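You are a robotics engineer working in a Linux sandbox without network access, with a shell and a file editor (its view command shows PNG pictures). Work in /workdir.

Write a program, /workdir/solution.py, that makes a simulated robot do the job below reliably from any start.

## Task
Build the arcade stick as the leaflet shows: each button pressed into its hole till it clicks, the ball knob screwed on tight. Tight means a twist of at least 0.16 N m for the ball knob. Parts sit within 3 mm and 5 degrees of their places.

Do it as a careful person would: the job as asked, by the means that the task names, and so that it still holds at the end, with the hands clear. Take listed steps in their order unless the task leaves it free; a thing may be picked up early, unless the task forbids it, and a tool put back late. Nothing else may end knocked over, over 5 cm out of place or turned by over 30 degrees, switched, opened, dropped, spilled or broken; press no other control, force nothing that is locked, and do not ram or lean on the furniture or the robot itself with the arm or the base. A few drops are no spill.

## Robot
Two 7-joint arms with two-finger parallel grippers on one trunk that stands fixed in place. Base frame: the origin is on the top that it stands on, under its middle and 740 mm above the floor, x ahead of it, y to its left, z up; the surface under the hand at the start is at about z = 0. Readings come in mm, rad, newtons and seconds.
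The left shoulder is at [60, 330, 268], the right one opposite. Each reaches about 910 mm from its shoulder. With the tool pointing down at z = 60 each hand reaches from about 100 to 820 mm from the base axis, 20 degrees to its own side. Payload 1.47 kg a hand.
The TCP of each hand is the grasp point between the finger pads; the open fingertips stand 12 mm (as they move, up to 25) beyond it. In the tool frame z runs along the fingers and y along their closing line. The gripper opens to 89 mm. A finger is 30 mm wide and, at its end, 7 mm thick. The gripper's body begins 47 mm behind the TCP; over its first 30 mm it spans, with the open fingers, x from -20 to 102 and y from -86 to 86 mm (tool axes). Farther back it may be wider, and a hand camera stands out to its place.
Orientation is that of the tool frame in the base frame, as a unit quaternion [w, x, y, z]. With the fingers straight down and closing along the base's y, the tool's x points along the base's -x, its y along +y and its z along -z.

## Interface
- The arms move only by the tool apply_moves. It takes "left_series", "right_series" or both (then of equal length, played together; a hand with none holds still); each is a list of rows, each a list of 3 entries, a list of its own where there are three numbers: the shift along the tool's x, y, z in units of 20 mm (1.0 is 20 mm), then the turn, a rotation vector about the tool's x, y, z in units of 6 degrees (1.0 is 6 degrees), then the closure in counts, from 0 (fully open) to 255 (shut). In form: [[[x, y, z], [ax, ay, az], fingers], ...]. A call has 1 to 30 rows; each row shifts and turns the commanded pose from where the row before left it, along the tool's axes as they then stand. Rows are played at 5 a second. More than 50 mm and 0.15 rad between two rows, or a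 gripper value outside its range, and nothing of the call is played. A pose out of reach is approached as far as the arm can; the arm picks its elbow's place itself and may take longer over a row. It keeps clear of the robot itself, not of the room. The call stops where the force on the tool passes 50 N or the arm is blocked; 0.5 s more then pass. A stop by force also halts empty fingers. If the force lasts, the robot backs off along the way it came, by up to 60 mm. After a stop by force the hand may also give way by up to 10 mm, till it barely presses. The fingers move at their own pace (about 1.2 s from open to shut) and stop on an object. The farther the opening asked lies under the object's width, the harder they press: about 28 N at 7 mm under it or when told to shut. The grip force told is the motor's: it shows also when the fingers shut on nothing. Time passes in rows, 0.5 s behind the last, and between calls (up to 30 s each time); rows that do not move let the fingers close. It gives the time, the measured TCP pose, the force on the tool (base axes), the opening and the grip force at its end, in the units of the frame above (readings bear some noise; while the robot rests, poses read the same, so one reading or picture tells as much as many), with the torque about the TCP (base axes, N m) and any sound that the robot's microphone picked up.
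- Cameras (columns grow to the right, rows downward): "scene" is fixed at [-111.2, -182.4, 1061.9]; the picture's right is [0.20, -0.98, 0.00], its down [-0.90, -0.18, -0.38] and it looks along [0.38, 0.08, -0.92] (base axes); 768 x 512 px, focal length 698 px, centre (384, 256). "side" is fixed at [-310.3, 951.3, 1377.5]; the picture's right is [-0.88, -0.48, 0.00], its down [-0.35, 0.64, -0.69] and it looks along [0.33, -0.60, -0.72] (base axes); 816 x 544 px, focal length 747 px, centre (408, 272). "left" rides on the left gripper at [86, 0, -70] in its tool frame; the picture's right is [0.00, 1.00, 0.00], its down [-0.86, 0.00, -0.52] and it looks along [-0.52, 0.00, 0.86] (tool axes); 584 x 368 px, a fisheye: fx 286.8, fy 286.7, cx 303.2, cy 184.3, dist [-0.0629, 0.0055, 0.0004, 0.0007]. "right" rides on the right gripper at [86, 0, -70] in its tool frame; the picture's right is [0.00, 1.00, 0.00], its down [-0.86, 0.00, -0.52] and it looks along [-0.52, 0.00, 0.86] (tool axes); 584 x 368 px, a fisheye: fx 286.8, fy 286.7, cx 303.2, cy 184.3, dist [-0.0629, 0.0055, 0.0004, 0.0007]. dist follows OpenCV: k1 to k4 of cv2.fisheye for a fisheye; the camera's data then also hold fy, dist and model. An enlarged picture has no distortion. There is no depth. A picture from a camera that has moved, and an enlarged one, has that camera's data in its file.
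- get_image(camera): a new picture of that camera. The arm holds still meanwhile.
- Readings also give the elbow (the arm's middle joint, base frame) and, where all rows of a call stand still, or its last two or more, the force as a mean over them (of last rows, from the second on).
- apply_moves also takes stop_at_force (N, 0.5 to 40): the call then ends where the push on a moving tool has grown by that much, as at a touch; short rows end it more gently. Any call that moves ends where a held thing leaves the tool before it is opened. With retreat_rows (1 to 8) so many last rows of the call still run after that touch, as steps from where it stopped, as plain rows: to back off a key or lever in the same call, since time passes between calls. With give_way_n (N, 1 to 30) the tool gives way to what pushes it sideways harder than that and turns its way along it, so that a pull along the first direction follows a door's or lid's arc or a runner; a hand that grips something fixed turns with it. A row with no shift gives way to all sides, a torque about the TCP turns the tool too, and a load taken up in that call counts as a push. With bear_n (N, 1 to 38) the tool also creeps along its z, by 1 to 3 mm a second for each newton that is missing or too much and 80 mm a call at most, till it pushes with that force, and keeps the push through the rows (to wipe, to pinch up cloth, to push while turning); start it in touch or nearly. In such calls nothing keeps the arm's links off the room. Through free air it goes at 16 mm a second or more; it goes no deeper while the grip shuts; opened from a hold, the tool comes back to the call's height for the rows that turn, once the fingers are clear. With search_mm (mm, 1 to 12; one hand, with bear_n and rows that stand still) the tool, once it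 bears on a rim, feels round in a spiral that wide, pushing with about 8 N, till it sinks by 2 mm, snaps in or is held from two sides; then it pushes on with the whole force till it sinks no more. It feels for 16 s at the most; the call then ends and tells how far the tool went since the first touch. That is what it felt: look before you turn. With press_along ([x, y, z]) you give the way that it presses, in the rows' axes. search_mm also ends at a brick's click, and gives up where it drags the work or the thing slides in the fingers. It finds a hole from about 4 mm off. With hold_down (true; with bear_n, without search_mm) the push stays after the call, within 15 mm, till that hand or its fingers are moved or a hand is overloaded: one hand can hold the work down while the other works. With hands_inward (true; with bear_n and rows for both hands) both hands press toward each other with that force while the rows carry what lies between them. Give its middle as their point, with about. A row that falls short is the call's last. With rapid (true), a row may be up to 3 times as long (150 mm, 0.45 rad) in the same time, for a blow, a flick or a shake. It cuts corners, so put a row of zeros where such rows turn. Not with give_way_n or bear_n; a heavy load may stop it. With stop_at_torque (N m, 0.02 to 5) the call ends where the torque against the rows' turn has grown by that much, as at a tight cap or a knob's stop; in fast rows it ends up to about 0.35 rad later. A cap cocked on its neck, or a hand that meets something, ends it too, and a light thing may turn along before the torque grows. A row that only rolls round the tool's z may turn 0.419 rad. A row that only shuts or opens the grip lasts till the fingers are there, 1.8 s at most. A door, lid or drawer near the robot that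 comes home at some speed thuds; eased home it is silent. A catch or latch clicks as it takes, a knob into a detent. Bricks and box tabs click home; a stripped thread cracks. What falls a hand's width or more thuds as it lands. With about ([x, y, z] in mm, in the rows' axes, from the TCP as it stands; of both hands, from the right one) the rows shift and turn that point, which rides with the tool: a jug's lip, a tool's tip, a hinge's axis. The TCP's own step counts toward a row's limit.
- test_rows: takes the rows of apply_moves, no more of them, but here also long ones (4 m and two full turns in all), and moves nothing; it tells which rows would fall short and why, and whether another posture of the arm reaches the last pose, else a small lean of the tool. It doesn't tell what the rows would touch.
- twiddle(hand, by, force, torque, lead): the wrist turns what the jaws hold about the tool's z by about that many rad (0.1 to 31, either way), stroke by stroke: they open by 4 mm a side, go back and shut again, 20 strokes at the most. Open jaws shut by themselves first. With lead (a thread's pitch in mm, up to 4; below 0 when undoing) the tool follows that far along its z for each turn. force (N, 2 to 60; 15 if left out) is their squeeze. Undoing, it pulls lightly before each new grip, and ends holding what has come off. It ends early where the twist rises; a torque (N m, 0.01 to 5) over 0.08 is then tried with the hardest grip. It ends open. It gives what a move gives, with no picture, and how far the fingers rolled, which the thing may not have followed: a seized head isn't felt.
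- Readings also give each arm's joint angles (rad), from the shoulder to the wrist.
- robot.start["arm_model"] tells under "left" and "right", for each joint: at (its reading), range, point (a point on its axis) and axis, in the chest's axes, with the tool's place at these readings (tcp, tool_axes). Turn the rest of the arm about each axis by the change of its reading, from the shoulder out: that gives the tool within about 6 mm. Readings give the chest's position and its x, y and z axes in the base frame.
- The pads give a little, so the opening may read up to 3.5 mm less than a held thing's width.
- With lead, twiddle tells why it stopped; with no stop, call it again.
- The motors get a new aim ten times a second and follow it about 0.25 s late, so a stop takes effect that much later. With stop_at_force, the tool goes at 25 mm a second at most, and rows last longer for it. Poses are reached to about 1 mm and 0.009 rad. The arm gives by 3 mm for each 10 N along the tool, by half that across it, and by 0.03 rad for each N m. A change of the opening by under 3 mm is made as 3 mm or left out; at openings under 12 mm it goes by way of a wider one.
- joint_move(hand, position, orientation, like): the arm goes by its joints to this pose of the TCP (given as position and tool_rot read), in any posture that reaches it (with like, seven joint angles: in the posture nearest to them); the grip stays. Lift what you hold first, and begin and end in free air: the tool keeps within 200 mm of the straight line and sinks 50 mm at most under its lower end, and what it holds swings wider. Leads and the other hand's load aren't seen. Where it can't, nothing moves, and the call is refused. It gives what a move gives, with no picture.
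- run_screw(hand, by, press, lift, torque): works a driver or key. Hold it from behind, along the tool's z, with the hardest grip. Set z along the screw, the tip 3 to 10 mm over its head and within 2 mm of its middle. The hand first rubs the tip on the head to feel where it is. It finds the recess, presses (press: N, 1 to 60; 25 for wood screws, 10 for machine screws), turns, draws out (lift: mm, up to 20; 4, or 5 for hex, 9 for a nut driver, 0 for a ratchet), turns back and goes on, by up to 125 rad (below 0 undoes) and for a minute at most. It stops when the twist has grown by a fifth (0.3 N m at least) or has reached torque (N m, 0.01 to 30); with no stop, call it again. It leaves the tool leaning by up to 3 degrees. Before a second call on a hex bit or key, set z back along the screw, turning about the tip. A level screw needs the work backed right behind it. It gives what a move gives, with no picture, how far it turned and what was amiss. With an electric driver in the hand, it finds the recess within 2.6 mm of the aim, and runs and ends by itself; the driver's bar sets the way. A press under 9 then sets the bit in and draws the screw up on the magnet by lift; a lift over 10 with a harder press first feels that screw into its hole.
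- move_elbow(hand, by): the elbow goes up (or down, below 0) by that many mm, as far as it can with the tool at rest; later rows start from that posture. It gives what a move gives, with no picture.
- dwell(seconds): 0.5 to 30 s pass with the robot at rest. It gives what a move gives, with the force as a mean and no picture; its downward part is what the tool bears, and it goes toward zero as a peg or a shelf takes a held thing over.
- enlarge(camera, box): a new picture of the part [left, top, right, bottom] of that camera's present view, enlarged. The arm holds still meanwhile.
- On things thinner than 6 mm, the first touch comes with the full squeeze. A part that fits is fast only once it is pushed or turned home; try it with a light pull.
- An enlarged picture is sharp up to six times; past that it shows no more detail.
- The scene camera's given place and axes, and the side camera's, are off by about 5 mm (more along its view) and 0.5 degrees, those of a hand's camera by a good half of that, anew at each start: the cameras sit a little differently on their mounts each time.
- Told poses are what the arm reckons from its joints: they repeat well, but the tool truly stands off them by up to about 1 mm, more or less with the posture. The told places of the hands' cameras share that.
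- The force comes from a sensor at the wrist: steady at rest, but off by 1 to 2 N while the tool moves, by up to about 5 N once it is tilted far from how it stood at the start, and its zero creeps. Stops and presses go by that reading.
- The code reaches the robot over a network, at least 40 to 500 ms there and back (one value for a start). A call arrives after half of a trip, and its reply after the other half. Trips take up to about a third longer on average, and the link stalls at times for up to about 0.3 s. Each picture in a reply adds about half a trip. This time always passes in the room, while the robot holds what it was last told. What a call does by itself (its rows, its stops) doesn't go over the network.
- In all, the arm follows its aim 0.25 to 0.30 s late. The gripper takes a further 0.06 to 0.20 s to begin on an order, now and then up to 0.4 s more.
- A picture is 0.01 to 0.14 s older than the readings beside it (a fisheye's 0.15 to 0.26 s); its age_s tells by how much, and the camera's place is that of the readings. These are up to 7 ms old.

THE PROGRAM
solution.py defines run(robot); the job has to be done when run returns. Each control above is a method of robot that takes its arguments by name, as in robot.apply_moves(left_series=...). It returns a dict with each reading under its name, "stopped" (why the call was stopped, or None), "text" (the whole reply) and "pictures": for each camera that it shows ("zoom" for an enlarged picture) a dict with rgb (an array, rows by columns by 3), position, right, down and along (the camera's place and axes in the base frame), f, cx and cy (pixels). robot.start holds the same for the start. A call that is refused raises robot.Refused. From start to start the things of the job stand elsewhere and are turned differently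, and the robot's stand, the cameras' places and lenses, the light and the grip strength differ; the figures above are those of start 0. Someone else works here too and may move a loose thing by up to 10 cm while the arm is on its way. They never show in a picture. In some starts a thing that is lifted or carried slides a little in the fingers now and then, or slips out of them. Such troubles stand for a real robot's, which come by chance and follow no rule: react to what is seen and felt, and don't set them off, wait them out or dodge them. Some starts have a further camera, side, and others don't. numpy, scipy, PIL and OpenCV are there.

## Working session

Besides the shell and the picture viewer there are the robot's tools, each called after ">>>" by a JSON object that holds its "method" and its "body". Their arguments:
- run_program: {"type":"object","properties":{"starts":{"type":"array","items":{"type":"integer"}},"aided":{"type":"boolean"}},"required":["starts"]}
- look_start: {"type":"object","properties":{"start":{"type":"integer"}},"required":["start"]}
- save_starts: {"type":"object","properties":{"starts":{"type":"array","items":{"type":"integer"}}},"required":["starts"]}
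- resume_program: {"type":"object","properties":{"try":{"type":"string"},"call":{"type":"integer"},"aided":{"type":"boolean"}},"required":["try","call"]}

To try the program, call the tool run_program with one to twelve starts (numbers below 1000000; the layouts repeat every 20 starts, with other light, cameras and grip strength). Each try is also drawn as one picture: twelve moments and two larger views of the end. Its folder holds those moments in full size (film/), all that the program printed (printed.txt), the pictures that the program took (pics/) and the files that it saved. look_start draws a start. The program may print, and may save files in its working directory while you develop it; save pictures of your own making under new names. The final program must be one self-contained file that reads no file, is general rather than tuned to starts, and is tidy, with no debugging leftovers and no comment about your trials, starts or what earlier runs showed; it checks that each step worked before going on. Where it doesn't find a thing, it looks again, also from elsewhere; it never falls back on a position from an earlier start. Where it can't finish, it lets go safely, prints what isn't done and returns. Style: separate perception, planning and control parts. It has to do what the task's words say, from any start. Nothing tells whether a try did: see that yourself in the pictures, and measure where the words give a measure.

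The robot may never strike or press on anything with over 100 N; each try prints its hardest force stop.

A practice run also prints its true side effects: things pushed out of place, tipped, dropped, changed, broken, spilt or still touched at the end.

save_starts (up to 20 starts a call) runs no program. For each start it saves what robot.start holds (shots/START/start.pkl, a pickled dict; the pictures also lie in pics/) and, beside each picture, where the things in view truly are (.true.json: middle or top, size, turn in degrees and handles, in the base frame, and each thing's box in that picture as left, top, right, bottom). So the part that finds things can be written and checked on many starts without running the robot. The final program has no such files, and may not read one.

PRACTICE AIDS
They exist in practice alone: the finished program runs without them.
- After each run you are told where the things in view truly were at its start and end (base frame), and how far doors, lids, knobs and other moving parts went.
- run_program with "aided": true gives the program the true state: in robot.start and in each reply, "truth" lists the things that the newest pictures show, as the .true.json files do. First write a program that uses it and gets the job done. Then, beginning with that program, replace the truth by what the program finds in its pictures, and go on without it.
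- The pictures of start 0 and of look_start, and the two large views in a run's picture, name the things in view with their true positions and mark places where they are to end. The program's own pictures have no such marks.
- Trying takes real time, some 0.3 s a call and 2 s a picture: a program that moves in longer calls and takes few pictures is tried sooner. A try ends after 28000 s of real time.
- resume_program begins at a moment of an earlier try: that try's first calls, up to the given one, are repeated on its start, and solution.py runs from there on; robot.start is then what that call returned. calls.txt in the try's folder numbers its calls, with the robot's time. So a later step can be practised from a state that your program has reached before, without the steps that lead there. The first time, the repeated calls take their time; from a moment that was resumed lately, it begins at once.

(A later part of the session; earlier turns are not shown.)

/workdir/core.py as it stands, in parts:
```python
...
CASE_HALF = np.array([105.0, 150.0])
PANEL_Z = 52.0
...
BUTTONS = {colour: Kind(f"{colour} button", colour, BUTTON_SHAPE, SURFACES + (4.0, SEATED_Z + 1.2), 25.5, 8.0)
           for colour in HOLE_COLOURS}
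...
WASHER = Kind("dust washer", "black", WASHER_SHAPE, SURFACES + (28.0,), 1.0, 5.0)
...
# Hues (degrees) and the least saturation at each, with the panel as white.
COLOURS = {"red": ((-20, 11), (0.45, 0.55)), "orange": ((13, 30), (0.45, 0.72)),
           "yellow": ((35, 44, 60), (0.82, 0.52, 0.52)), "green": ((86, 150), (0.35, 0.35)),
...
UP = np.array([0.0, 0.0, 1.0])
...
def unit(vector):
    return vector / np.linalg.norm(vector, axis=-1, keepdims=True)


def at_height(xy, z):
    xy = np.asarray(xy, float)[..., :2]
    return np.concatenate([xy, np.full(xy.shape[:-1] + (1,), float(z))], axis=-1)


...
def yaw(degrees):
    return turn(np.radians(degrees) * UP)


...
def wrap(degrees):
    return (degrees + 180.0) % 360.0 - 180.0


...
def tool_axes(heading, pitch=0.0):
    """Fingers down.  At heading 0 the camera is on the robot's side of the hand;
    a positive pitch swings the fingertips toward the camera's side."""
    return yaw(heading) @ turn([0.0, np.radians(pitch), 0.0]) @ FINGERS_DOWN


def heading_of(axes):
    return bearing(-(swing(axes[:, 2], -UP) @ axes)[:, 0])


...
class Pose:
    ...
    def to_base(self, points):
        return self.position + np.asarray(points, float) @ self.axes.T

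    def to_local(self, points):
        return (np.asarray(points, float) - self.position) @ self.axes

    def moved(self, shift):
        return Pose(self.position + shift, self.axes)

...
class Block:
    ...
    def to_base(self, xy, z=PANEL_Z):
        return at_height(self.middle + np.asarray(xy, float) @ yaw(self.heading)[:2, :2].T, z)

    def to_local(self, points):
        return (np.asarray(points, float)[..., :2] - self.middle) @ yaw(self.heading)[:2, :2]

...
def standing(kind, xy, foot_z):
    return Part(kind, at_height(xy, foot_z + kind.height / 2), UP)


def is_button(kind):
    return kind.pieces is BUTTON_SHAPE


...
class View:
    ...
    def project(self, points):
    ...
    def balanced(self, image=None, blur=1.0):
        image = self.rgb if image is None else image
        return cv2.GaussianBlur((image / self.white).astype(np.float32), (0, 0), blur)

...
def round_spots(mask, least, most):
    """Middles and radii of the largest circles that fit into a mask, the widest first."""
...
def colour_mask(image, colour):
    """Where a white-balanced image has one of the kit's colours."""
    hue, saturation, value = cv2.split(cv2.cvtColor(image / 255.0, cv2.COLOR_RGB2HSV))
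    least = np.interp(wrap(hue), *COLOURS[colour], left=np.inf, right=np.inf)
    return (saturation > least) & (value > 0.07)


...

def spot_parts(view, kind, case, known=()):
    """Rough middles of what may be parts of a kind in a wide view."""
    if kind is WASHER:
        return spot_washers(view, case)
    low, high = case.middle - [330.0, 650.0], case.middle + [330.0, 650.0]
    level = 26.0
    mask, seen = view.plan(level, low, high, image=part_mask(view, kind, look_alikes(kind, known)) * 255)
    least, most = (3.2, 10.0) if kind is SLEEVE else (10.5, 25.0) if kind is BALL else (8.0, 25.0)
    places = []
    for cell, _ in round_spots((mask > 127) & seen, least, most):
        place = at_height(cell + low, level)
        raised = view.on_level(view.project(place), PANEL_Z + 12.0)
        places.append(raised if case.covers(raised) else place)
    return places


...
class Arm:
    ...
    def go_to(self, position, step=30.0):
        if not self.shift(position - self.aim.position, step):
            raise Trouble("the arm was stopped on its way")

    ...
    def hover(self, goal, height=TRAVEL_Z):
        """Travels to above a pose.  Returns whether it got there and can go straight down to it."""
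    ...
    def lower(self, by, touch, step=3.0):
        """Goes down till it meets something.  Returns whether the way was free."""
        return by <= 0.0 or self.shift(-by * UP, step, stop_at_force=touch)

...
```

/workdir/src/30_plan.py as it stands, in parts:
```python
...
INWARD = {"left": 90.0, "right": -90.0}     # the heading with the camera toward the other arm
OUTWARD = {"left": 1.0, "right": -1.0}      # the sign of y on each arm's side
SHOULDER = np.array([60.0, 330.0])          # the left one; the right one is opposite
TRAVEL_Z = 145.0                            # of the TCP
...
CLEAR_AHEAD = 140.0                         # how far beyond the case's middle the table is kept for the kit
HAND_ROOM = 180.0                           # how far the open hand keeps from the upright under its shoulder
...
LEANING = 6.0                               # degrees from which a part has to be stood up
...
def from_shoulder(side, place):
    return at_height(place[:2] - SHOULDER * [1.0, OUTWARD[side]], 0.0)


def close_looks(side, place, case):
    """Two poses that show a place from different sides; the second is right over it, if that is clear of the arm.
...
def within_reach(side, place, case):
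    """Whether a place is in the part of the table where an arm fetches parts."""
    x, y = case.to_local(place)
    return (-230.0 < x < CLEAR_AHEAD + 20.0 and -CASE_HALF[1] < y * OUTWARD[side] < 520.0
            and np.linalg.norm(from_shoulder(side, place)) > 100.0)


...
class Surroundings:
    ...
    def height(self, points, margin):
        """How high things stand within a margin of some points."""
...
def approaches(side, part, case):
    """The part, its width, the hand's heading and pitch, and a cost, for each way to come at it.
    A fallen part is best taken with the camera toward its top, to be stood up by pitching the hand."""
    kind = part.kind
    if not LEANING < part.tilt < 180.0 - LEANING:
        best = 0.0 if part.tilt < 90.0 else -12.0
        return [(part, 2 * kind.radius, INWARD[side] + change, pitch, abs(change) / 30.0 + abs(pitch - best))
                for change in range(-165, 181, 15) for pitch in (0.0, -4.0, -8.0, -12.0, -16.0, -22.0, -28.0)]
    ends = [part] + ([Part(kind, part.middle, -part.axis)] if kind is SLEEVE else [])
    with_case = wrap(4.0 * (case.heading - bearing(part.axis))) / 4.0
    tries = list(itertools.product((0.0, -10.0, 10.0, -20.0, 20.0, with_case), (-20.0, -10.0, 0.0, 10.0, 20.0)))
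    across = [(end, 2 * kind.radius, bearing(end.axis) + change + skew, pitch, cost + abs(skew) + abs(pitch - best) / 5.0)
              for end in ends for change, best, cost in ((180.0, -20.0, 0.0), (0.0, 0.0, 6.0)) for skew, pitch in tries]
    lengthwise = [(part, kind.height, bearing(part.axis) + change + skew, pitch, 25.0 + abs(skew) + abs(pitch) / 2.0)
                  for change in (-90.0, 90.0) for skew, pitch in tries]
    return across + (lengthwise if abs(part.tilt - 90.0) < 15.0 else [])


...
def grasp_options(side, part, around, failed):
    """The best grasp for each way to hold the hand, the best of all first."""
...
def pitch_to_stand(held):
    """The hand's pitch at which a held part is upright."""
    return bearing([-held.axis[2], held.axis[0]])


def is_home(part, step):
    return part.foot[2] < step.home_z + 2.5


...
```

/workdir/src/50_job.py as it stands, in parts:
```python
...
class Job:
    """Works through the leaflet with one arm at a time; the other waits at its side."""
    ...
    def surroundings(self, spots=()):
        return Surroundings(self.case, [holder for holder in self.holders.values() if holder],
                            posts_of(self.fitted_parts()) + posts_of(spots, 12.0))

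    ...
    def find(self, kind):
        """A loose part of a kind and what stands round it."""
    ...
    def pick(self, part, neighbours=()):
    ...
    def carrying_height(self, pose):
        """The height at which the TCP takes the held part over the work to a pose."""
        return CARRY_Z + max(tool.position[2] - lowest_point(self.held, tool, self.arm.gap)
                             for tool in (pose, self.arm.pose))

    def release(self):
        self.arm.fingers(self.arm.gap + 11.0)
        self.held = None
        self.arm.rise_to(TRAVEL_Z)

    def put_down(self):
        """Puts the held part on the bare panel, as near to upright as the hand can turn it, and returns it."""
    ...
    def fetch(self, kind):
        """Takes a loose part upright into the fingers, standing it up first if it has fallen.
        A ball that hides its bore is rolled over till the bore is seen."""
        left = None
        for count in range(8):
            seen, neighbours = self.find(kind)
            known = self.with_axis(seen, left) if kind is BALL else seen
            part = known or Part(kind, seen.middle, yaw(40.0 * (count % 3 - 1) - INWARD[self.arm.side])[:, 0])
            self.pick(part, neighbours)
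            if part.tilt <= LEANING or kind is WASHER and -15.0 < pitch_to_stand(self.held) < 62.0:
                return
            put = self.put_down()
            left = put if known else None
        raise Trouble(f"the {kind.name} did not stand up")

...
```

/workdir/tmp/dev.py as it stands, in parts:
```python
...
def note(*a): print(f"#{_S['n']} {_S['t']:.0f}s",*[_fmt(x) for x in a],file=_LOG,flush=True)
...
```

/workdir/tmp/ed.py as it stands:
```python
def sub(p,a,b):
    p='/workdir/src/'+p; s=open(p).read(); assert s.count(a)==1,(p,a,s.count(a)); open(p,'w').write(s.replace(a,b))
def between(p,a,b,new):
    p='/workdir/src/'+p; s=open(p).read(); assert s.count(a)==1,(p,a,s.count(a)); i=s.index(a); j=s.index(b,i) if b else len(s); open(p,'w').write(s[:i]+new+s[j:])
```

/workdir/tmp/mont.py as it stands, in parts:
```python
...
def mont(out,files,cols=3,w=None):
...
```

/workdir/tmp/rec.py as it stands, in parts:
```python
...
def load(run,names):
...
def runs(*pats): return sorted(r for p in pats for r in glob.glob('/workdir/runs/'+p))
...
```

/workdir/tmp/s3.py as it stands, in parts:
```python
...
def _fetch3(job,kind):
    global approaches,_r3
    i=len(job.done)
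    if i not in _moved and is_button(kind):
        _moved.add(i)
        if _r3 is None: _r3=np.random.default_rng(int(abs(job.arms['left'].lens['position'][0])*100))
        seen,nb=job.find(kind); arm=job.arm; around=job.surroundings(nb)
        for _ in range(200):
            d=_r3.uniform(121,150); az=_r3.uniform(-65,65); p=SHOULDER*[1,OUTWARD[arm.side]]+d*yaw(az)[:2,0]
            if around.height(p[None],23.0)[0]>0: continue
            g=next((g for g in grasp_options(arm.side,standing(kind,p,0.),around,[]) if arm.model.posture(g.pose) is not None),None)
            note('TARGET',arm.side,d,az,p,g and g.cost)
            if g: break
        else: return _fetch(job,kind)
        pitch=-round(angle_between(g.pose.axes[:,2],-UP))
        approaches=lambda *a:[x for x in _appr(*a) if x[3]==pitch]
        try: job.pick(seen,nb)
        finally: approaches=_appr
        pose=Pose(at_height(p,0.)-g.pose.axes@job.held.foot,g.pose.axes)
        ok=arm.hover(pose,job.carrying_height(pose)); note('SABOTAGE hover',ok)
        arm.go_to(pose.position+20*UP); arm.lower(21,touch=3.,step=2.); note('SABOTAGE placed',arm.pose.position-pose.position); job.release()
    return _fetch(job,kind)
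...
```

```bash
cd /workdir/tmp; cat mont.py | head -12; cat > v21.py <<'P'
from rec import *
ims=[]
for run,name,p in (('035_start10','red button',[136,427,26]),('035_start15','blue button',[150,-420,26])):
    rs=[r for r in load(run,['spot_parts']) if r['args'][1].name==name and r['args'][0].origin[1]*p[1]>0]
    rs=rs[-5:]
    for r in rs:
        v=r['args'][0]; print(run,r['n'],v.origin.round(),[q.round() for q in spot_parts(*r['args'])])
        im=v.rgb[:,:,::-1].copy(); cv2.circle(im,tuple(v.project(np.array(p,float)).round().astype(int).tolist()),18,(0,255,0),1); ims.append(im)
rows=[np.hstack(ims[i:i+2]) for i in (0,2,5,7)]
cv2.imwrite('m1.png',np.vstack(rows))
P
python3 v21.py
```

```text
import sys,cv2,numpy as np
def mont(out,files,cols=3,w=None):
    ims=[cv2.imread(f) if isinstance(f,str) else f for f in files]
    if w: ims=[cv2.resize(i,(w,int(i.shape[0]*w/i.shape[1])),interpolation=cv2.INTER_AREA if w<i.shape[1] else cv2.INTER_CUBIC) for i in ims]
    H=max(i.shape[0] for i in ims); W=max(i.shape[1] for i in ims)
    rows=(len(ims)+cols-1)//cols
    M=np.zeros((rows*H,cols*W,3),np.uint8)
    for k,i in enumerate(ims):
        M[k//cols*H:k//cols*H+i.shape[0],k%cols*W:k%cols*W+i.shape[1]]=i
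    cv2.imwrite(out,M)
if __name__=='__main__':
    mont(sys.argv[1],sys.argv[4:],int(sys.argv[2]),int(sys.argv[3]) or None)
035_start10 370 [281. 116. 397.] []
035_start10 373 [281. 347. 317.] []
035_start10 376 [280. 456. 337.] []
035_start10 379 [221. 236. 398.] []
035_start10 382 [281. 226. 258.] []
035_start15 825 [283. -61. 259.] []
035_start15 859 [ 283. -181.  319.] []
035_start15 862 [ 283. -291.  339.] []
035_start15 865 [222. -71. 399.] []
035_start15 868 [283. -61. 259.] []
```

View /workdir/tmp/m1.png

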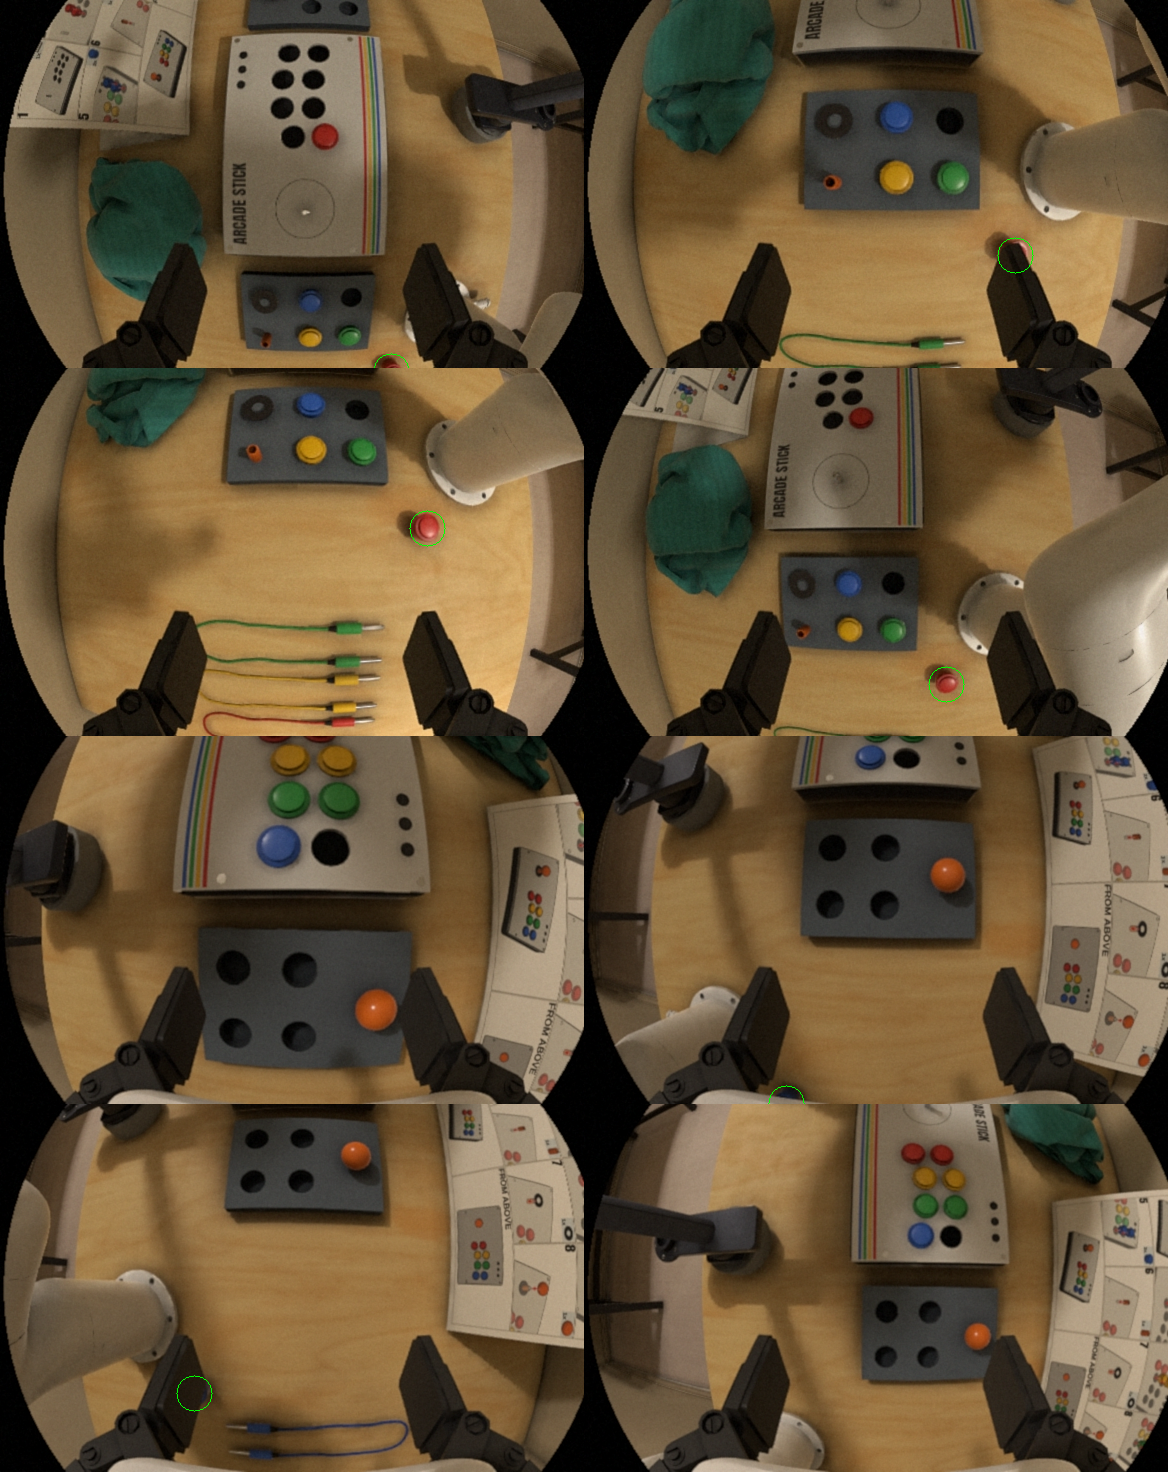

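```bash
cd /workdir/tmp; cat > v22.py <<'P'
from rec import *
ims=[]
for run,name,p in (('035_start10','red button',[136,427,26]),):
    rs=[r for r in load(run,['spot_parts']) if r['args'][1].name==name and r['args'][0].origin[1]*p[1]>0]
    for r in rs[-3:-1]:
        v=r['args'][0]; u,w=v.project(np.array(p,float)).round().astype(int); print(v.white)
        b=v.balanced(); hsv=cv2.cvtColor(b/255.,cv2.COLOR_RGB2HSV)
        np.set_printoptions(linewidth=200)
        print(wrap(hsv[w-12:w+13:3,u-15:u+16:3,0]).round().astype(int)); print((hsv[w-12:w+13:3,u-15:u+16:3,1]*100).round().astype(int)); print(v.rgb[w,u-15:u+16:3].T)
        m=colour_mask(b,'red')
        ims+=[v.rgb[w-30:w+30,u-30:u+30,::-1].copy(),np.dstack([m[w-30:w+30,u-30:u+30].astype(np.uint8)*255]*3)]
mont('m1.png',ims,4,240)
P
python3 v22.py
```

```text
[1.08412422 1.         0.86868554]
[[30 27 17  7  5  2  5 14 29 34 36]
 [29 18  5  2  3  1  1  4 15 33 36]
 [23 10  2  3  3  3  2  3  7 26 36]
 [21  7  3  3  2  2  2  1  3 19 35]
 [20  8  4  3  1  1  1  0  2 17 36]
 [20  9  3  3  1 -1 -1 -1  2 21 38]
 [23 15  4  3  1 -3 -8 -2  7 29 37]
 [29 24 15  4  1  0 -1  3 20 35 38]
 [34 33 28 20 12  8 12 21 32 36 38]]
[[57 59 63 70 73 71 71 63 50 47 46]
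 [66 69 64 73 73 68 67 71 60 46 46]
 [67 68 62 71 70 65 64 68 68 49 46]
 [73 62 65 67 65 63 61 63 66 51 43]
 [74 64 65 64 60 54 51 54 61 50 40]
 [71 69 59 64 54 44 38 43 52 42 38]
 [62 69 55 62 54 37 28 37 45 39 38]
 [49 54 62 50 52 45 36 41 43 39 39]
 [43 41 44 47 43 40 38 38 38 37 38]]
[[ 81 118 114 176 189 201 204 204 194 183 180]
 [ 37  45  37  67  72  88  95  86  68 107 141]
 [ 16  30  26  56  59  76  80  76  58  72  87]]
[1.08412422 1.         0.86868554]
[[32 32 27 21 17 17 19 25 32 35 37]
 [34 29 20 13  6  3  4  7 20 33 38]
 [33 28 14  4  3  3  2  2  7 26 36]
 [34 26  9  3  2  1 -1 -5  2 19 36]
 [36 27  8  3  3  2  2  1  3 21 38]
 [37 32 12  4  3  2  3  3 11 31 38]
 [36 37 23  9  5  4  5 11 26 37 38]
 [38 38 36 28 20 20 24 31 36 38 38]
 [37 38 38 37 37 37 38 37 37 37 37]]
[[59 65 69 83 84 79 69 51 42 43 42]
 [61 65 75 86 66 61 56 50 41 40 41]
 [57 62 74 61 69 68 54 45 46 41 40]
 [52 57 65 70 65 58 45 30 41 45 40]
 [44 46 65 70 68 62 53 45 51 46 39]
 [44 45 62 71 72 68 64 62 57 42 40]
 [42 42 48 68 75 74 70 60 45 38 39]
 [43 44 42 47 52 54 50 45 43 43 41]
 [44 44 44 44 43 43 44 45 45 46 44]]
[[146 148 127 140 158 171 176 192 173 165 162]
 [111 107  49  44  52  63  79  99  75 108 129]
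 [ 67  69  36  36  39  52  66  86  62  71  79]]
```

View /workdir/tmp/m1.png

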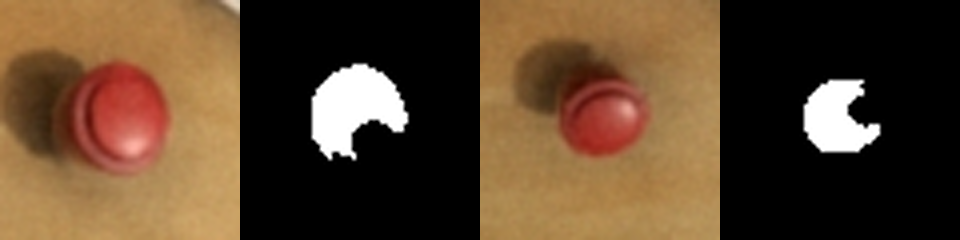

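```bash
cd /workdir; cp core.py tmp/core_old.py; cd tmp; python3 - <<'P'
from ed import *
sub('00_head.py', '''COLOURS = {"red": ((-20, 11), (0.45, 0.55)), "orange"''', '''COLOURS = {"red": ((-20, 5, 11), (0.35, 0.35, 0.55)), "orange"''')
sub('24_parts.py', '''def spot_parts(view, kind, case, known=()):''', '''def fill_notches(mask, largest):
    """Fills the notches that glare bites into compact patches up to some area."""
    for contour in cv2.findContours(mask, cv2.RETR_EXTERNAL, cv2.CHAIN_APPROX_NONE)[0]:
        hull = cv2.convexHull(contour)
        if cv2.contourArea(hull) < min(largest, 2.0 * cv2.contourArea(contour)):
            cv2.fillConvexPoly(mask, hull, 1)
    return mask


def spot_parts(view, kind, case, known=()):''')
sub('24_parts.py', '''    for cell, _ in round_spots((mask > 127) & seen, least, most):''', '''    for cell, _ in round_spots(fill_notches(((mask > 127) & seen).astype(np.uint8), np.pi * most ** 2), least, most):''')
sub('30_plan.py', "from_shoulder(side, place)) > 100.0)", "from_shoulder(side, place)) > 75.0)")
P
cd ..; ./build.sh tmp/dev.py tmp/s3.py; cd tmp; cat > v23.py <<'P'
from rec import *
import core_old as O
from multiprocessing import Pool
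OK={k.name:k for k in (*O.BUTTONS.values(),O.SLEEVE,O.WASHER,O.BALL)}
def one(run):
    out=[];n=0
    for r in load(run,['spot_parts']):
        v,k,case,known=r['args']
        if k is WASHER: continue
        side='left' if v.origin[1]>case.middle[1] else 'right'
        new=[p for p in spot_parts(v,k,case,known) if within_reach(side,p,case)]
        old=[p for p in O.spot_parts(v,OK[k.name],case,known) if within_reach(side,p,case)]
        n+=len(new)
        for a,b,t in ((new,old,'NEW'),(old,new,'LOST')):
            for p in a:
                if all(np.linalg.norm(p-q)>10 for q in b): out.append((r['run'],t,k.name,tuple((np.round(case.to_local(p)/10)*10).astype(int).tolist())))
    return n,out
if __name__=='__main__':
    import collections
    R=Pool(8).map(one,runs('033_*','021_*','035_start10'))
    print(sum(n for n,_ in R))
    for k,c in collections.Counter(x for _,o in R for x in o).items(): print(*k,c)
P
nproc; time python3 v23.py | head -70
```

```text
2
1033
021_start20 NEW shaft sleeve (60, 290) 1
021_start20 NEW shaft sleeve (50, 290) 1
033_start49 NEW yellow button (160, 70) 1
035_start10 NEW red button (-140, 370) 11
035_start10 NEW shaft sleeve (-130, 350) 5
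035_start10 NEW yellow button (130, 120) 1
035_start10 NEW red button (-150, 370) 1
035_start10 NEW shaft sleeve (-140, 350) 1
real	8m37.695s
user	13m55.657s
sys	1m48.808s
```

```bash
cd /workdir/tmp; python3 - <<'P'
from ed import *
between('30_plan.py', "def close_looks(side, place, case):", "def within_reach", '''def close_looks(side, place, case):
    """Two poses that show a place from different sides; the second is as nearly over it as the hand has room.
    Close beside the case the camera is turned away from it."""
    x, y = case.to_local(place)
    beside = 0.0 < y * OUTWARD[side] - CASE_HALF[1] < 30.0
    out = from_shoulder(side, place)
    position = case.to_base([min(x, CLEAR_AHEAD - 40.0), y], max(TRAVEL_Z, place[2] + 85.0))
    over = Pose(position + max(0.0, HAND_ROOM - np.linalg.norm(out)) * unit(out),
                tool_axes(-INWARD[side] if beside else INWARD[side]))
    return [over.moved([-85.0 if x > 25.0 else 85.0, 0.0, 0.0]), over]


''')
P
sed -i 's/d=_r3.uniform(121,150); az=_r3.uniform(-65,65)/d=_r3.uniform(88,125); az=_r3.uniform(-50,50)/' s3.py; cd ..; ./build.sh tmp/dev.py tmp/s3.py
```

```text
(no output)
```

>>> {"method": "run_program", "body": {"starts": [10,15,9], "aided": true}}

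```text
start 10: the program ran to its end; ended at 401 s after 274 calls; force stops 0; side effects: none; picture: runs/036_start10/film.png
truly, at the start (base frame, mm): shaft sleeve middle [337.0, 346.0, 33.0], turned -90.0 degrees; dust washer middle [337.0, 282.0, 29.0], turned -90.0 degrees; green arcade button middle [215.0, 341.0, 20.0], turned -90.0 degrees; red arcade button middle [215.0, 279.0, 20.0], turned -90.0 degrees; yellow arcade button middle [273.0, 341.0, 20.0], turned -90.0 degrees; blue arcade button middle [273.0, 279.0, 20.0], turned -90.0 degrees; yellow arcade button middle [241.0, -316.0, 16.0], turned 165.0 degrees; blue arcade button middle [215.0, -221.0, 20.0], turned -90.0 degrees; red arcade button middle [273.0, -159.0, 20.0], turned -90.0 degrees; green arcade button middle [315.0, -324.0, 16.0], turned -28.0 degrees; ball knob middle [337.0, -190.0, 37.0], turned -90.0 degrees; arcade stick leaflet middle [566.0, -155.0, 133.0], turned -85.0 degrees; teal t-shirt middle [530.0, 184.0, 46.0], its own corners (two of the hem, then the upper outer ends) [[629.0, 141.0, 2.0], [597.0, 160.0, 2.0], [627.0, 223.0, 31.0], [626.0, 210.0, 4.0]], the middle of its top edge [472.0, 205.0, 79.0], 13% lying open; sleeve holder middle [277.0, 310.0, 16.0], turned -90.0 degrees; arcade stick case middle [282.0, 60.0, 45.0], turned -90.0 degrees; ball holder middle [277.0, -190.0, 14.0], turned -90.0 degrees
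truly, at the end (base frame, mm): shaft sleeve middle [337.0, 346.0, 33.0], turned -90.0 degrees; dust washer middle [337.0, 282.0, 29.0], turned -90.0 degrees; green arcade button middle [215.0, 341.0, 20.0], turned -90.0 degrees; red arcade button middle [215.0, 279.0, 20.0], turned -90.0 degrees; yellow arcade button middle [273.0, 341.0, 20.0], turned -90.0 degrees; blue arcade button middle [273.0, 279.0, 20.0], turned -90.0 degrees; yellow arcade button middle [241.0, -316.0, 16.0], turned 165.0 degrees; blue arcade button middle [215.0, -221.0, 20.0], turned -90.0 degrees; red arcade button middle [167.0, -340.0, 16.0], turned -120.0 degrees; green arcade button middle [315.0, -324.0, 16.0], turned -28.0 degrees; ball knob middle [337.0, -190.0, 37.0], turned -90.0 degrees; sleeve holder middle [277.0, 310.0, 16.0], turned -90.0 degrees; blue jack plug middle [217.0, -523.0, 7.0], turned 94.0 degrees; blue lead middle [344.0, -545.0, 3.0]; green jack plug middle [217.0, 548.0, 7.0], turned -101.0 degrees; green lead middle [344.0, 570.0, 3.0]
Stopped: the fingers have no room round the red button
Not done: red button, red button, yellow button, yellow button, green button, green button, blue button, blue button

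start 15: the program ran to its end; ended at 1216 s after 778 calls; force stops 0; side effects: none; picture: runs/036_start15/film.png
truly, at the start (base frame, mm): shaft sleeve middle [337.0, 396.0, 33.0], turned -90.0 degrees; dust washer middle [337.0, 332.0, 29.0], turned -90.0 degrees; green arcade button middle [215.0, 391.0, 20.0], turned -90.0 degrees; red arcade button middle [215.0, 329.0, 20.0], turned -90.0 degrees; yellow arcade button middle [273.0, 391.0, 20.0], turned -90.0 degrees; blue arcade button middle [273.0, 329.0, 20.0], turned -90.0 degrees; yellow arcade button middle [223.0, -101.0, 20.0], turned -91.0 degrees; blue arcade button middle [230.0, -271.0, 16.0], turned -22.0 degrees; red arcade button middle [281.0, -102.0, 20.0], turned -91.0 degrees; green arcade button middle [290.0, -251.0, 16.0], turned -158.0 degrees; ball knob middle [345.0, -134.0, 37.0], turned -91.0 degrees; sleeve holder middle [277.0, 360.0, 16.0], turned -90.0 degrees; teal t-shirt middle [530.0, 234.0, 46.0], its own corners (two of the hem, then the upper outer ends) [[629.0, 191.0, 2.0], [597.0, 210.0, 2.0], [627.0, 273.0, 31.0], [626.0, 260.0, 4.0]], the middle of its top edge [472.0, 255.0, 79.0], 13% lying open; arcade stick case middle [282.0, 110.0, 45.0], turned -90.0 degrees; green lead middle [344.0, 620.0, 3.0]; green jack plug middle [217.0, 598.0, 7.0], turned -101.0 degrees
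truly, at the end (base frame, mm): shaft sleeve middle [337.0, 396.0, 33.0], turned -90.0 degrees; dust washer middle [337.0, 332.0, 29.0], turned -90.0 degrees; green arcade button middle [311.0, 34.0, 44.0], turned -135.0 degrees; red arcade button middle [297.0, 110.0, 44.0], turned -166.0 degrees; yellow arcade button middle [272.0, 73.0, 44.0], turned 169.0 degrees; blue arcade button middle [265.0, -5.0, 44.0], turned 168.0 degrees; yellow arcade button middle [311.0, 73.0, 44.0], turned -134.0 degrees; blue arcade button middle [304.0, -5.0, 44.0], turned 64.0 degrees; red arcade button middle [258.0, 110.0, 44.0], turned 88.0 degrees; green arcade button middle [272.0, 34.0, 44.0], turned -64.0 degrees; ball knob middle [345.0, -134.0, 37.0], turned -91.0 degrees; sleeve holder middle [277.0, 360.0, 16.0], turned -90.0 degrees; blue lead middle [344.0, -495.0, 3.0]; blue jack plug middle [217.0, -473.0, 7.0], turned 94.0 degrees; blue jack plug middle [217.0, -517.0, 7.0], turned -94.0 degrees; green jack plug middle [217.0, 598.0, 7.0], turned -101.0 degrees
The arcade stick is built.

start 9: the program ran to its end; ended at 1500 s after 845 calls; force stops 0; side effects: none; picture: runs/036_start9/film.png
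truly, at the start (base frame, mm): shaft sleeve middle [337.0, 246.0, 33.0], turned -90.0 degrees; dust washer middle [337.0, 182.0, 29.0], turned -90.0 degrees; green arcade button middle [215.0, 241.0, 20.0], turned -90.0 degrees; red arcade button middle [215.0, 179.0, 20.0], turned -90.0 degrees; yellow arcade button middle [273.0, 241.0, 20.0], turned -90.0 degrees; blue arcade button middle [232.0, 295.0, 16.0], turned -120.0 degrees; yellow arcade button middle [223.0, -250.0, 20.0], turned -91.0 degrees; blue arcade button middle [256.0, -376.0, 16.0], turned -6.0 degrees; red arcade button middle [281.0, -250.0, 20.0], turned -91.0 degrees; green arcade button middle [281.0, -312.0, 20.0], turned -91.0 degrees; ball knob middle [345.0, -282.0, 37.0], turned -91.0 degrees; arcade stick leaflet middle [558.0, -306.0, 133.0], turned -96.0 degrees; ball holder middle [285.0, -281.0, 14.0], turned -91.0 degrees; teal t-shirt middle [530.0, 84.0, 46.0], its own corners (two of the hem, then the upper outer ends) [[629.0, 41.0, 2.0], [597.0, 60.0, 2.0], [627.0, 123.0, 31.0], [626.0, 110.0, 4.0]], the middle of its top edge [472.0, 105.0, 79.0], 13% lying open; arcade stick case middle [282.0, -40.0, 45.0], turned -90.0 degrees; sleeve holder middle [277.0, 210.0, 16.0], turned -90.0 degrees
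truly, at the end (base frame, mm): shaft sleeve middle [337.0, 246.0, 33.0], turned -90.0 degrees; dust washer middle [337.0, 182.0, 29.0], turned -90.0 degrees; green arcade button middle [311.0, -116.0, 44.0], turned -79.0 degrees; red arcade button middle [297.0, -40.0, 44.0], turned -45.0 degrees; yellow arcade button middle [272.0, -77.0, 44.0], turned -135.0 degrees; blue arcade button middle [265.0, -155.0, 44.0], turned -121.0 degrees; yellow arcade button middle [311.0, -77.0, 44.0], turned 46.0 degrees; blue arcade button middle [304.0, -155.0, 44.0], turned 12.0 degrees; red arcade button middle [258.0, -40.0, 44.0], turned -11.0 degrees; green arcade button middle [272.0, -116.0, 44.0], turned -9.0 degrees; ball knob middle [345.0, -282.0, 37.0], turned -90.0 degrees; green lead middle [344.0, 470.0, 3.0]; green jack plug middle [217.0, 448.0, 7.0], turned -101.0 degrees; green jack plug middle [217.0, 492.0, 7.0], turned -111.0 degrees; ball holder middle [285.0, -281.0, 14.0], turned -90.0 degrees; arcade stick leaflet middle [558.0, -306.0, 133.0], turned -96.0 degrees
The arcade stick is built.
```

```bash
cd /workdir; for s in 10 15 9; do echo == $s; grep "TARGET\|SABOTAGE\|TROUBLE\|REFUSED\|STOP\|LEAN\|SHORT\|HEARD\|MET\|grasp" runs/036_start$s/log.txt | sed 's/^#[0-9]* [0-9]*s//' | cut -c1-100 | grep -v "None$\|hover True" | awk '!/TROUBLE/ || c++<2' | uniq -c | head -36; done
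```

```text
== 10
      1  TARGET right 106.44 -5.38 [165.97,-339.99] 53.8
      1  grasp [279.61,-157.59,49.89] -165.0 28.0 2.55 35.47
      1  SABOTAGE placed [0.24,0.05,-0.12]
      2    REFUSED joint_move it found no way there; nothing moved
      1  TROUBLE the fingers have no room round the red button
      2    REFUSED joint_move it found no way there; nothing moved
      1  TROUBLE the fingers have no room round the red button
      8    REFUSED joint_move it found no way there; nothing moved
== 15
      1  TARGET right 99.31 -17.23 [154.85,-359.41] 53.3
      1  grasp [289.24,-101.94,49.89] -180.0 28.0 2.55 35.97
      1  SABOTAGE hover False
      1    SHORT (right hand out of reach, approached as far as the arm can: row 2 (row 2: the arm would mee
      1  TROUBLE the arm was stopped on its way
      1  grasp [345.05,221.25,93.6] -90.0 0.0 8.0 -0.0
      1  TARGET left 95.68 24.59 [147.01,369.82] 54.8
      1  grasp [220.08,326.88,50.89] 165.0 28.0 2.7 39.63
      2    REFUSED joint_move it found no way there; nothing moved
      1  SABOTAGE hover False
      1    SHORT (left hand out of reach, approached as far as the arm can: row 3 (row 3: the arm would meet
      1  TROUBLE the arm was stopped on its way
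      1  grasp [344.8,221.62,93.6] 90.0 0.0 8.0 -0.0
      1  TARGET left 106.12 24.47 [156.58,373.96] 53.8
      1  grasp [280.33,390.67,49.89] 180.0 28.0 2.55 35.97
      1  SABOTAGE placed [0.25,-0.23,0.08]
      1  grasp [158.0,373.99,49.89] -150.0 28.0 2.13 54.3
      1  TARGET right 123.55 43.65 [149.41,-244.72] 22.5
      1  grasp [219.47,-96.97,49.46] -45.0 22.0 3.33 25.83
      1  SABOTAGE placed [-0.3,0.26,-0.29]
      1  grasp [151.41,-238.46,40.43] -105.0 22.0 8.0 22.5
      1  TARGET right 107.12 35.71 [146.98,-267.47] 50.8
      1  grasp [290.25,-249.48,49.89] -90.0 28.0 2.13 50.3
      1  SABOTAGE hover False
      1    SHORT (right hand out of reach, approached as far as the arm can: row 2 (row 2: the arm would mee
      1  grasp [344.44,222.25,93.6] -90.0 0.0 8.0 -0.0
      1  TARGET left 121.47 37.75 [156.05,404.36] 25.5
      1  grasp [219.27,385.93,49.46] 135.0 22.0 3.33 25.83
      1  SABOTAGE placed [0.08,-0.38,0.11]
      1  grasp [161.59,404.7,40.43] -165.0 22.0 8.0 25.5
      1  TARGET left 106.8 43.52 [137.44,403.55] 53.8
      1  grasp [280.37,326.36,49.89] 165.0 28.0 2.55 35.47
      1  SABOTAGE placed [0.04,0.73,0.3]
      1  grasp [138.29,404.3,49.89] -135.0 28.0 2.13 54.8
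      1  TARGET right 95.87 -34.66 [138.86,-384.52] 53.8
      1  grasp [229.98,-270.51,49.89] -90.0 28.0 2.13 50.3
== 9
      1  TARGET right 118.68 -28.97 [163.84,-387.48] 26.0
      1  grasp [287.25,-250.21,49.46] -180.0 22.0 3.33 27.33
      1  SABOTAGE placed [0.06,-0.28,-0.2]
      1  grasp [168.81,-391.44,40.43] 150.0 22.0 8.0 26.0
      1    STOP apply_moves stopped in row 4 (right hand): the held thing left the tool; the commanded pose 
      1  TROUBLE the red button slipped out
      1  TROUBLE the fingers have no room round the red button
      1  grasp [158.57,-385.49,49.89] 150.0 28.0 2.13 54.3
      1  TARGET left 104.47 42.9 [136.53,401.12] 53.8
      1  grasp [208.83,173.19,49.89] 45.0 28.0 2.55 34.47
      1  SABOTAGE hover False
      1    SHORT (left hand out of reach, approached as far as the arm can: row 2 (row 2: the arm would meet
      1  grasp [342.82,72.35,93.6] 90.0 0.0 8.0 -0.0
      1  TARGET left 109.16 -49.3 [131.18,247.24] 50.3
      1  grasp [275.85,234.28,49.89] 120.0 28.0 2.55 33.97
      1  SABOTAGE placed [-0.28,0.37,0.11]
      1  grasp [130.42,246.36,49.89] 105.0 28.0 2.13 50.8
      1  TARGET right 120.49 -25.78 [168.5,-382.41] 26.0
      1  grasp [227.5,-253.94,49.46] 135.0 22.0 3.33 28.83
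      1  SABOTAGE placed [-1.23,0.57,-0.38]
      1  grasp [172.19,-385.68,40.43] 150.0 22.0 8.0 26.0
      1  TARGET right 103.53 43.14 [135.55,-259.2] 52.8
      1  grasp [287.71,-312.57,49.89] -180.0 28.0 2.55 35.97
      1  SABOTAGE hover False
      1    SHORT (right hand out of reach, approached as far as the arm can: row 2 (row 2: the arm would mee
      1  grasp [343.41,72.9,93.6] -90.0 0.0 8.0 -0.0
      1  TARGET left 104.8 -43.91 [135.51,257.32] 50.8
      1  grasp [209.66,234.49,49.89] 60.0 28.0 2.55 33.97
      1  SABOTAGE placed [-0.16,-0.2,0.09]
      1  grasp [135.11,256.07,49.89] 120.0 28.0 2.13 51.3
      1  TARGET left 119.06 -49.5 [137.33,239.47] 23.0
      1  grasp [231.31,288.35,40.43] 90.0 22.0 8.0 22.0
      1  SABOTAGE placed [-0.34,0.04,3.12]
      1  grasp [139.14,233.82,40.43] 120.0 22.0 8.0 23.0
      1  TARGET right 100.92 43.88 [132.75,-260.05] 52.8
      1  grasp [255.91,-375.42,49.89] -105.0 28.0 2.13 50.8
```

```bash
cd /workdir/tmp; python3 - <<'P'
from ed import *
sub('30_plan.py', "(0.0, -4.0, -8.0, -12.0, -16.0, -22.0, -28.0)]", "(0.0, -4.0, -8.0, -12.0, -16.0, -22.0, -28.0, 55.0)]")
sub('30_plan.py', '''    A fallen part is best taken with the camera toward its top, to be stood up by pitching the hand."""''',
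'''    Near its own upright the arm has to lean the hand.  A fallen part is best taken with the camera
    toward its top, to be stood up by pitching the hand."""''')
sub('30_plan.py', '''def is_home(part, step):''', '''def ready_to_fit(part, held):
    """Whether a part that was picked up can go to its place as it is held."""
    pitch = pitch_to_stand(held)
    return -15.0 < pitch < 62.0 if part.kind is WASHER else part.tilt <= LEANING and pitch < 10.0


def is_home(part, step):''')
sub('50_job.py', "if part.tilt <= LEANING or kind is WASHER and -15.0 < pitch_to_stand(self.held) < 62.0:", "if ready_to_fit(part, self.held):")
P
cat > s3.py <<'P'
_fetch=Job.fetch; _moved=set(); _appr=approaches; _r3=None
def _fetch3(job,kind):
    global approaches,_r3
    i=len(job.done)
    if i not in _moved and is_button(kind):
        _moved.add(i)
        if _r3 is None: _r3=np.random.default_rng(int(abs(job.arms['left'].lens['position'][0])*100))
        seen,nb=job.find(kind); arm=job.arm; around=job.surroundings(nb)
        job.pick(seen,nb); put=job.put_down(); put=standing(kind,put.middle,PANEL_Z)
        approaches=lambda *a:[x for x in _appr(*a) if x[3]==55]
        try:
            job.pick(put); n=0
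            for _ in range(200):
                d=_r3.uniform(86,106); az=_r3.uniform(-45,45); p=SHOULDER*[1,OUTWARD[arm.side]]+d*yaw(az)[:2,0]
                if around.height(p[None],23.0)[0]>0: continue
                ok=False; gs=[g for g in grasp_options(arm.side,standing(kind,p,0.),around,[]) if abs(wrap(heading_of(g.pose.axes)-az))<25]
                for g in gs:
                    pose=Pose(at_height(p,0.)-g.pose.axes@job.held.foot,g.pose.axes)
                    if arm.hover(pose,job.carrying_height(pose)): ok=True; break
                note('TARGET',arm.side,d,az,p,len(gs),ok); n+=1
                if ok or n>3: break
        finally: approaches=_appr
        if ok: arm.go_to(pose.position+20*UP); arm.lower(21,touch=3.,step=2.); note('SABOTAGE placed',arm.pose.position-pose.position); job.release(); job.astray=False
        else: job.put_down()
    return _fetch(job,kind)
Job.fetch=_fetch3
STEPS=STEPS[:4]
P
cd ..; ./build.sh tmp/dev.py tmp/s3.py
```

```text
(no output)
```

>>> {"method": "run_program", "body": {"starts": [10,8], "aided": true}}

```text
start 10: the program ran to its end; ended at 655 s after 463 calls; force stops 0; side effects: none; picture: runs/037_start10/film.png
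truly, at the start (base frame, mm): shaft sleeve middle [337.0, 346.0, 33.0], turned -90.0 degrees; dust washer middle [337.0, 282.0, 29.0], turned -90.0 degrees; green arcade button middle [215.0, 341.0, 20.0], turned -90.0 degrees; red arcade button middle [215.0, 279.0, 20.0], turned -90.0 degrees; yellow arcade button middle [273.0, 341.0, 20.0], turned -90.0 degrees; blue arcade button middle [273.0, 279.0, 20.0], turned -90.0 degrees; yellow arcade button middle [241.0, -316.0, 16.0], turned 165.0 degrees; blue arcade button middle [215.0, -221.0, 20.0], turned -90.0 degrees; red arcade button middle [273.0, -159.0, 20.0], turned -90.0 degrees; green arcade button middle [315.0, -324.0, 16.0], turned -28.0 degrees; ball knob middle [337.0, -190.0, 37.0], turned -90.0 degrees; arcade stick leaflet middle [566.0, -155.0, 133.0], turned -85.0 degrees; teal t-shirt middle [530.0, 184.0, 46.0], its own corners (two of the hem, then the upper outer ends) [[629.0, 141.0, 2.0], [597.0, 160.0, 2.0], [627.0, 223.0, 31.0], [626.0, 210.0, 4.0]], the middle of its top edge [472.0, 205.0, 79.0], 13% lying open; sleeve holder middle [277.0, 310.0, 16.0], turned -90.0 degrees; arcade stick case middle [282.0, 60.0, 45.0], turned -90.0 degrees; ball holder middle [277.0, -190.0, 14.0], turned -90.0 degrees
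truly, at the end (base frame, mm): shaft sleeve middle [337.0, 346.0, 33.0], turned -90.0 degrees; dust washer middle [337.0, 282.0, 29.0], turned -90.0 degrees; green arcade button middle [215.0, 341.0, 20.0], turned -90.0 degrees; red arcade button middle [297.0, 60.0, 44.0], turned -149.0 degrees; yellow arcade button middle [272.0, 23.0, 44.0], turned -135.0 degrees; blue arcade button middle [273.0, 279.0, 20.0], turned -90.0 degrees; yellow arcade button middle [311.0, 23.0, 44.0], turned -145.0 degrees; blue arcade button middle [215.0, -221.0, 20.0], turned -90.0 degrees; red arcade button middle [258.0, 60.0, 44.0], turned -89.0 degrees; green arcade button middle [315.0, -324.0, 16.0], turned -28.0 degrees; ball knob middle [337.0, -190.0, 37.0], turned -90.0 degrees; sleeve holder middle [277.0, 310.0, 16.0], turned -90.0 degrees; blue jack plug middle [217.0, -523.0, 7.0], turned 94.0 degrees; blue lead middle [344.0, -545.0, 3.0]; green jack plug middle [217.0, 548.0, 7.0], turned -101.0 degrees; green lead middle [344.0, 570.0, 3.0]
The arcade stick is built.

start 8: the program ran to its end; ended at 728 s after 448 calls; force stops 0; side effects: none; picture: runs/037_start8/film.png
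truly, at the start (base frame, mm): shaft sleeve middle [337.0, 296.0, 33.0], turned -90.0 degrees; dust washer middle [337.0, 232.0, 29.0], turned -90.0 degrees; green arcade button middle [215.0, 291.0, 20.0], turned -90.0 degrees; red arcade button middle [215.0, 229.0, 20.0], turned -90.0 degrees; yellow arcade button middle [273.0, 291.0, 20.0], turned -90.0 degrees; blue arcade button middle [262.0, 355.0, 16.0], turned 174.0 degrees; yellow arcade button middle [219.0, -202.0, 20.0], turned -94.0 degrees; blue arcade button middle [215.0, -264.0, 20.0], turned -94.0 degrees; red arcade button middle [277.0, -207.0, 20.0], turned -94.0 degrees; green arcade button middle [224.0, -356.0, 16.0], turned 29.0 degrees; ball knob middle [339.0, -242.0, 37.0], turned -94.0 degrees; teal t-shirt middle [530.0, 134.0, 46.0], its own corners (two of the hem, then the upper outer ends) [[629.0, 91.0, 2.0], [597.0, 110.0, 2.0], [627.0, 173.0, 31.0], [626.0, 160.0, 4.0]], the middle of its top edge [472.0, 155.0, 79.0], 13% lying open; sleeve holder middle [277.0, 260.0, 16.0], turned -90.0 degrees; arcade stick leaflet middle [552.0, -216.0, 133.0], turned -94.0 degrees; arcade stick case middle [282.0, 10.0, 45.0], turned -90.0 degrees; ball holder middle [279.0, -238.0, 14.0], turned -94.0 degrees
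truly, at the end (base frame, mm): shaft sleeve middle [336.0, 296.0, 33.0], turned -90.0 degrees; dust washer middle [336.0, 232.0, 29.0], turned -90.0 degrees; green arcade button middle [214.0, 291.0, 20.0], turned -90.0 degrees; red arcade button middle [297.0, 10.0, 44.0], turned -119.0 degrees; yellow arcade button middle [272.0, -27.0, 44.0], turned -90.0 degrees; blue arcade button middle [262.0, 355.0, 16.0], turned 174.0 degrees; yellow arcade button middle [311.0, -27.0, 44.0], turned -61.0 degrees; blue arcade button middle [215.0, -264.0, 20.0], turned -94.0 degrees; red arcade button middle [258.0, 10.0, 44.0], turned -97.0 degrees; green arcade button middle [224.0, -356.0, 16.0], turned 29.0 degrees; ball knob middle [339.0, -242.0, 37.0], turned -94.0 degrees; green jack plug middle [217.0, 498.0, 7.0], turned -101.0 degrees; green lead middle [344.0, 520.0, 3.0]; sleeve holder middle [276.0, 260.0, 16.0], turned -90.0 degrees; green jack plug middle [217.0, 542.0, 7.0], turned -111.0 degrees; ball holder middle [279.0, -238.0, 14.0], turned -94.0 degrees
The arcade stick is built.
```

```bash
cd /workdir; for s in 10 8; do echo == $s; grep "TARGET\|SABOTAGE\|TROUBLE\|REFUSED\|STOP\|LEAN\|SHORT\|HEARD\|MET\|grasp" runs/037_start$s/log.txt | sed 's/^#[0-9]* [0-9]*s//' | cut -c1-100 | grep -v "grasp .34[0-9]\|grasp .2" | uniq -c | head -36; done
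```

```text
== 10
      1  TARGET right 86.99 10.34 [145.58,-314.39] 0 False
      1  TARGET right 95.97 -4.85 [155.62,-338.11] 1 False
      1  TARGET right 96.94 17.2 [152.61,-301.33] 0 False
      1  TARGET right 87.64 35.96 [130.95,-278.54] 0 False
      1  TARGET left 86.49 22.74 [139.76,363.43] 4 False
      1  TARGET left 96.49 -40.1 [133.81,267.86] 3 False
      1  TARGET left 96.23 11.28 [154.37,348.83] 1 False
      1  TARGET left 97.99 16.93 [153.75,358.54] 1 False
      1  TARGET left 95.83 -6.6 [155.19,318.99] 2 False
      1  TARGET left 91.1 -27.0 [141.17,288.64] 3 False
      1  TARGET left 91.92 -14.23 [149.1,307.41] 1 False
      1  TARGET left 95.22 -37.39 [135.65,272.18] 4 False
      1  TARGET right 96.78 17.65 [152.23,-300.66] 2 False
      1  TARGET right 98.38 8.17 [157.38,-316.02] 4 False
      1  TARGET right 94.57 -0.56 [154.56,-330.92] 3 False
      1  TARGET right 103.11 -12.22 [160.77,-351.83] 3 False
== 8
      1  TARGET right 95.26 -13.15 [152.76,-351.67] 3 False
      1  TARGET right 93.55 1.25 [153.53,-327.96] 3 False
      1  TARGET right 103.49 43.31 [135.3,-259.01] 0 False
      1  TARGET right 90.29 27.35 [140.19,-288.52] 1 False
      1  TARGET left 105.14 13.44 [162.26,354.44] 1 False
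      1  TARGET left 103.59 -32.73 [147.14,273.98] 2 False
      1  TARGET left 101.7 -16.81 [157.36,300.59] 0 False
      1  TARGET left 97.9 14.35 [154.84,354.27] 1 False
      1  TARGET left 98.1 -20.01 [152.17,296.43] 4 False
      1  TARGET left 97.2 4.63 [156.88,337.85] 0 False
      1  TARGET left 105.0 30.45 [150.52,383.21] 3 False
      1  TARGET left 93.04 -22.23 [146.13,294.8] 4 False
      1  TARGET right 92.48 30.32 [139.84,-283.31] 3 False
      1  TARGET right 91.75 -40.54 [129.73,-389.64] 3 False
      1  TARGET right 104.8 -7.06 [164.0,-342.88] 4 False
      1  TARGET right 90.96 -1.76 [150.92,-332.79] 3 False
```

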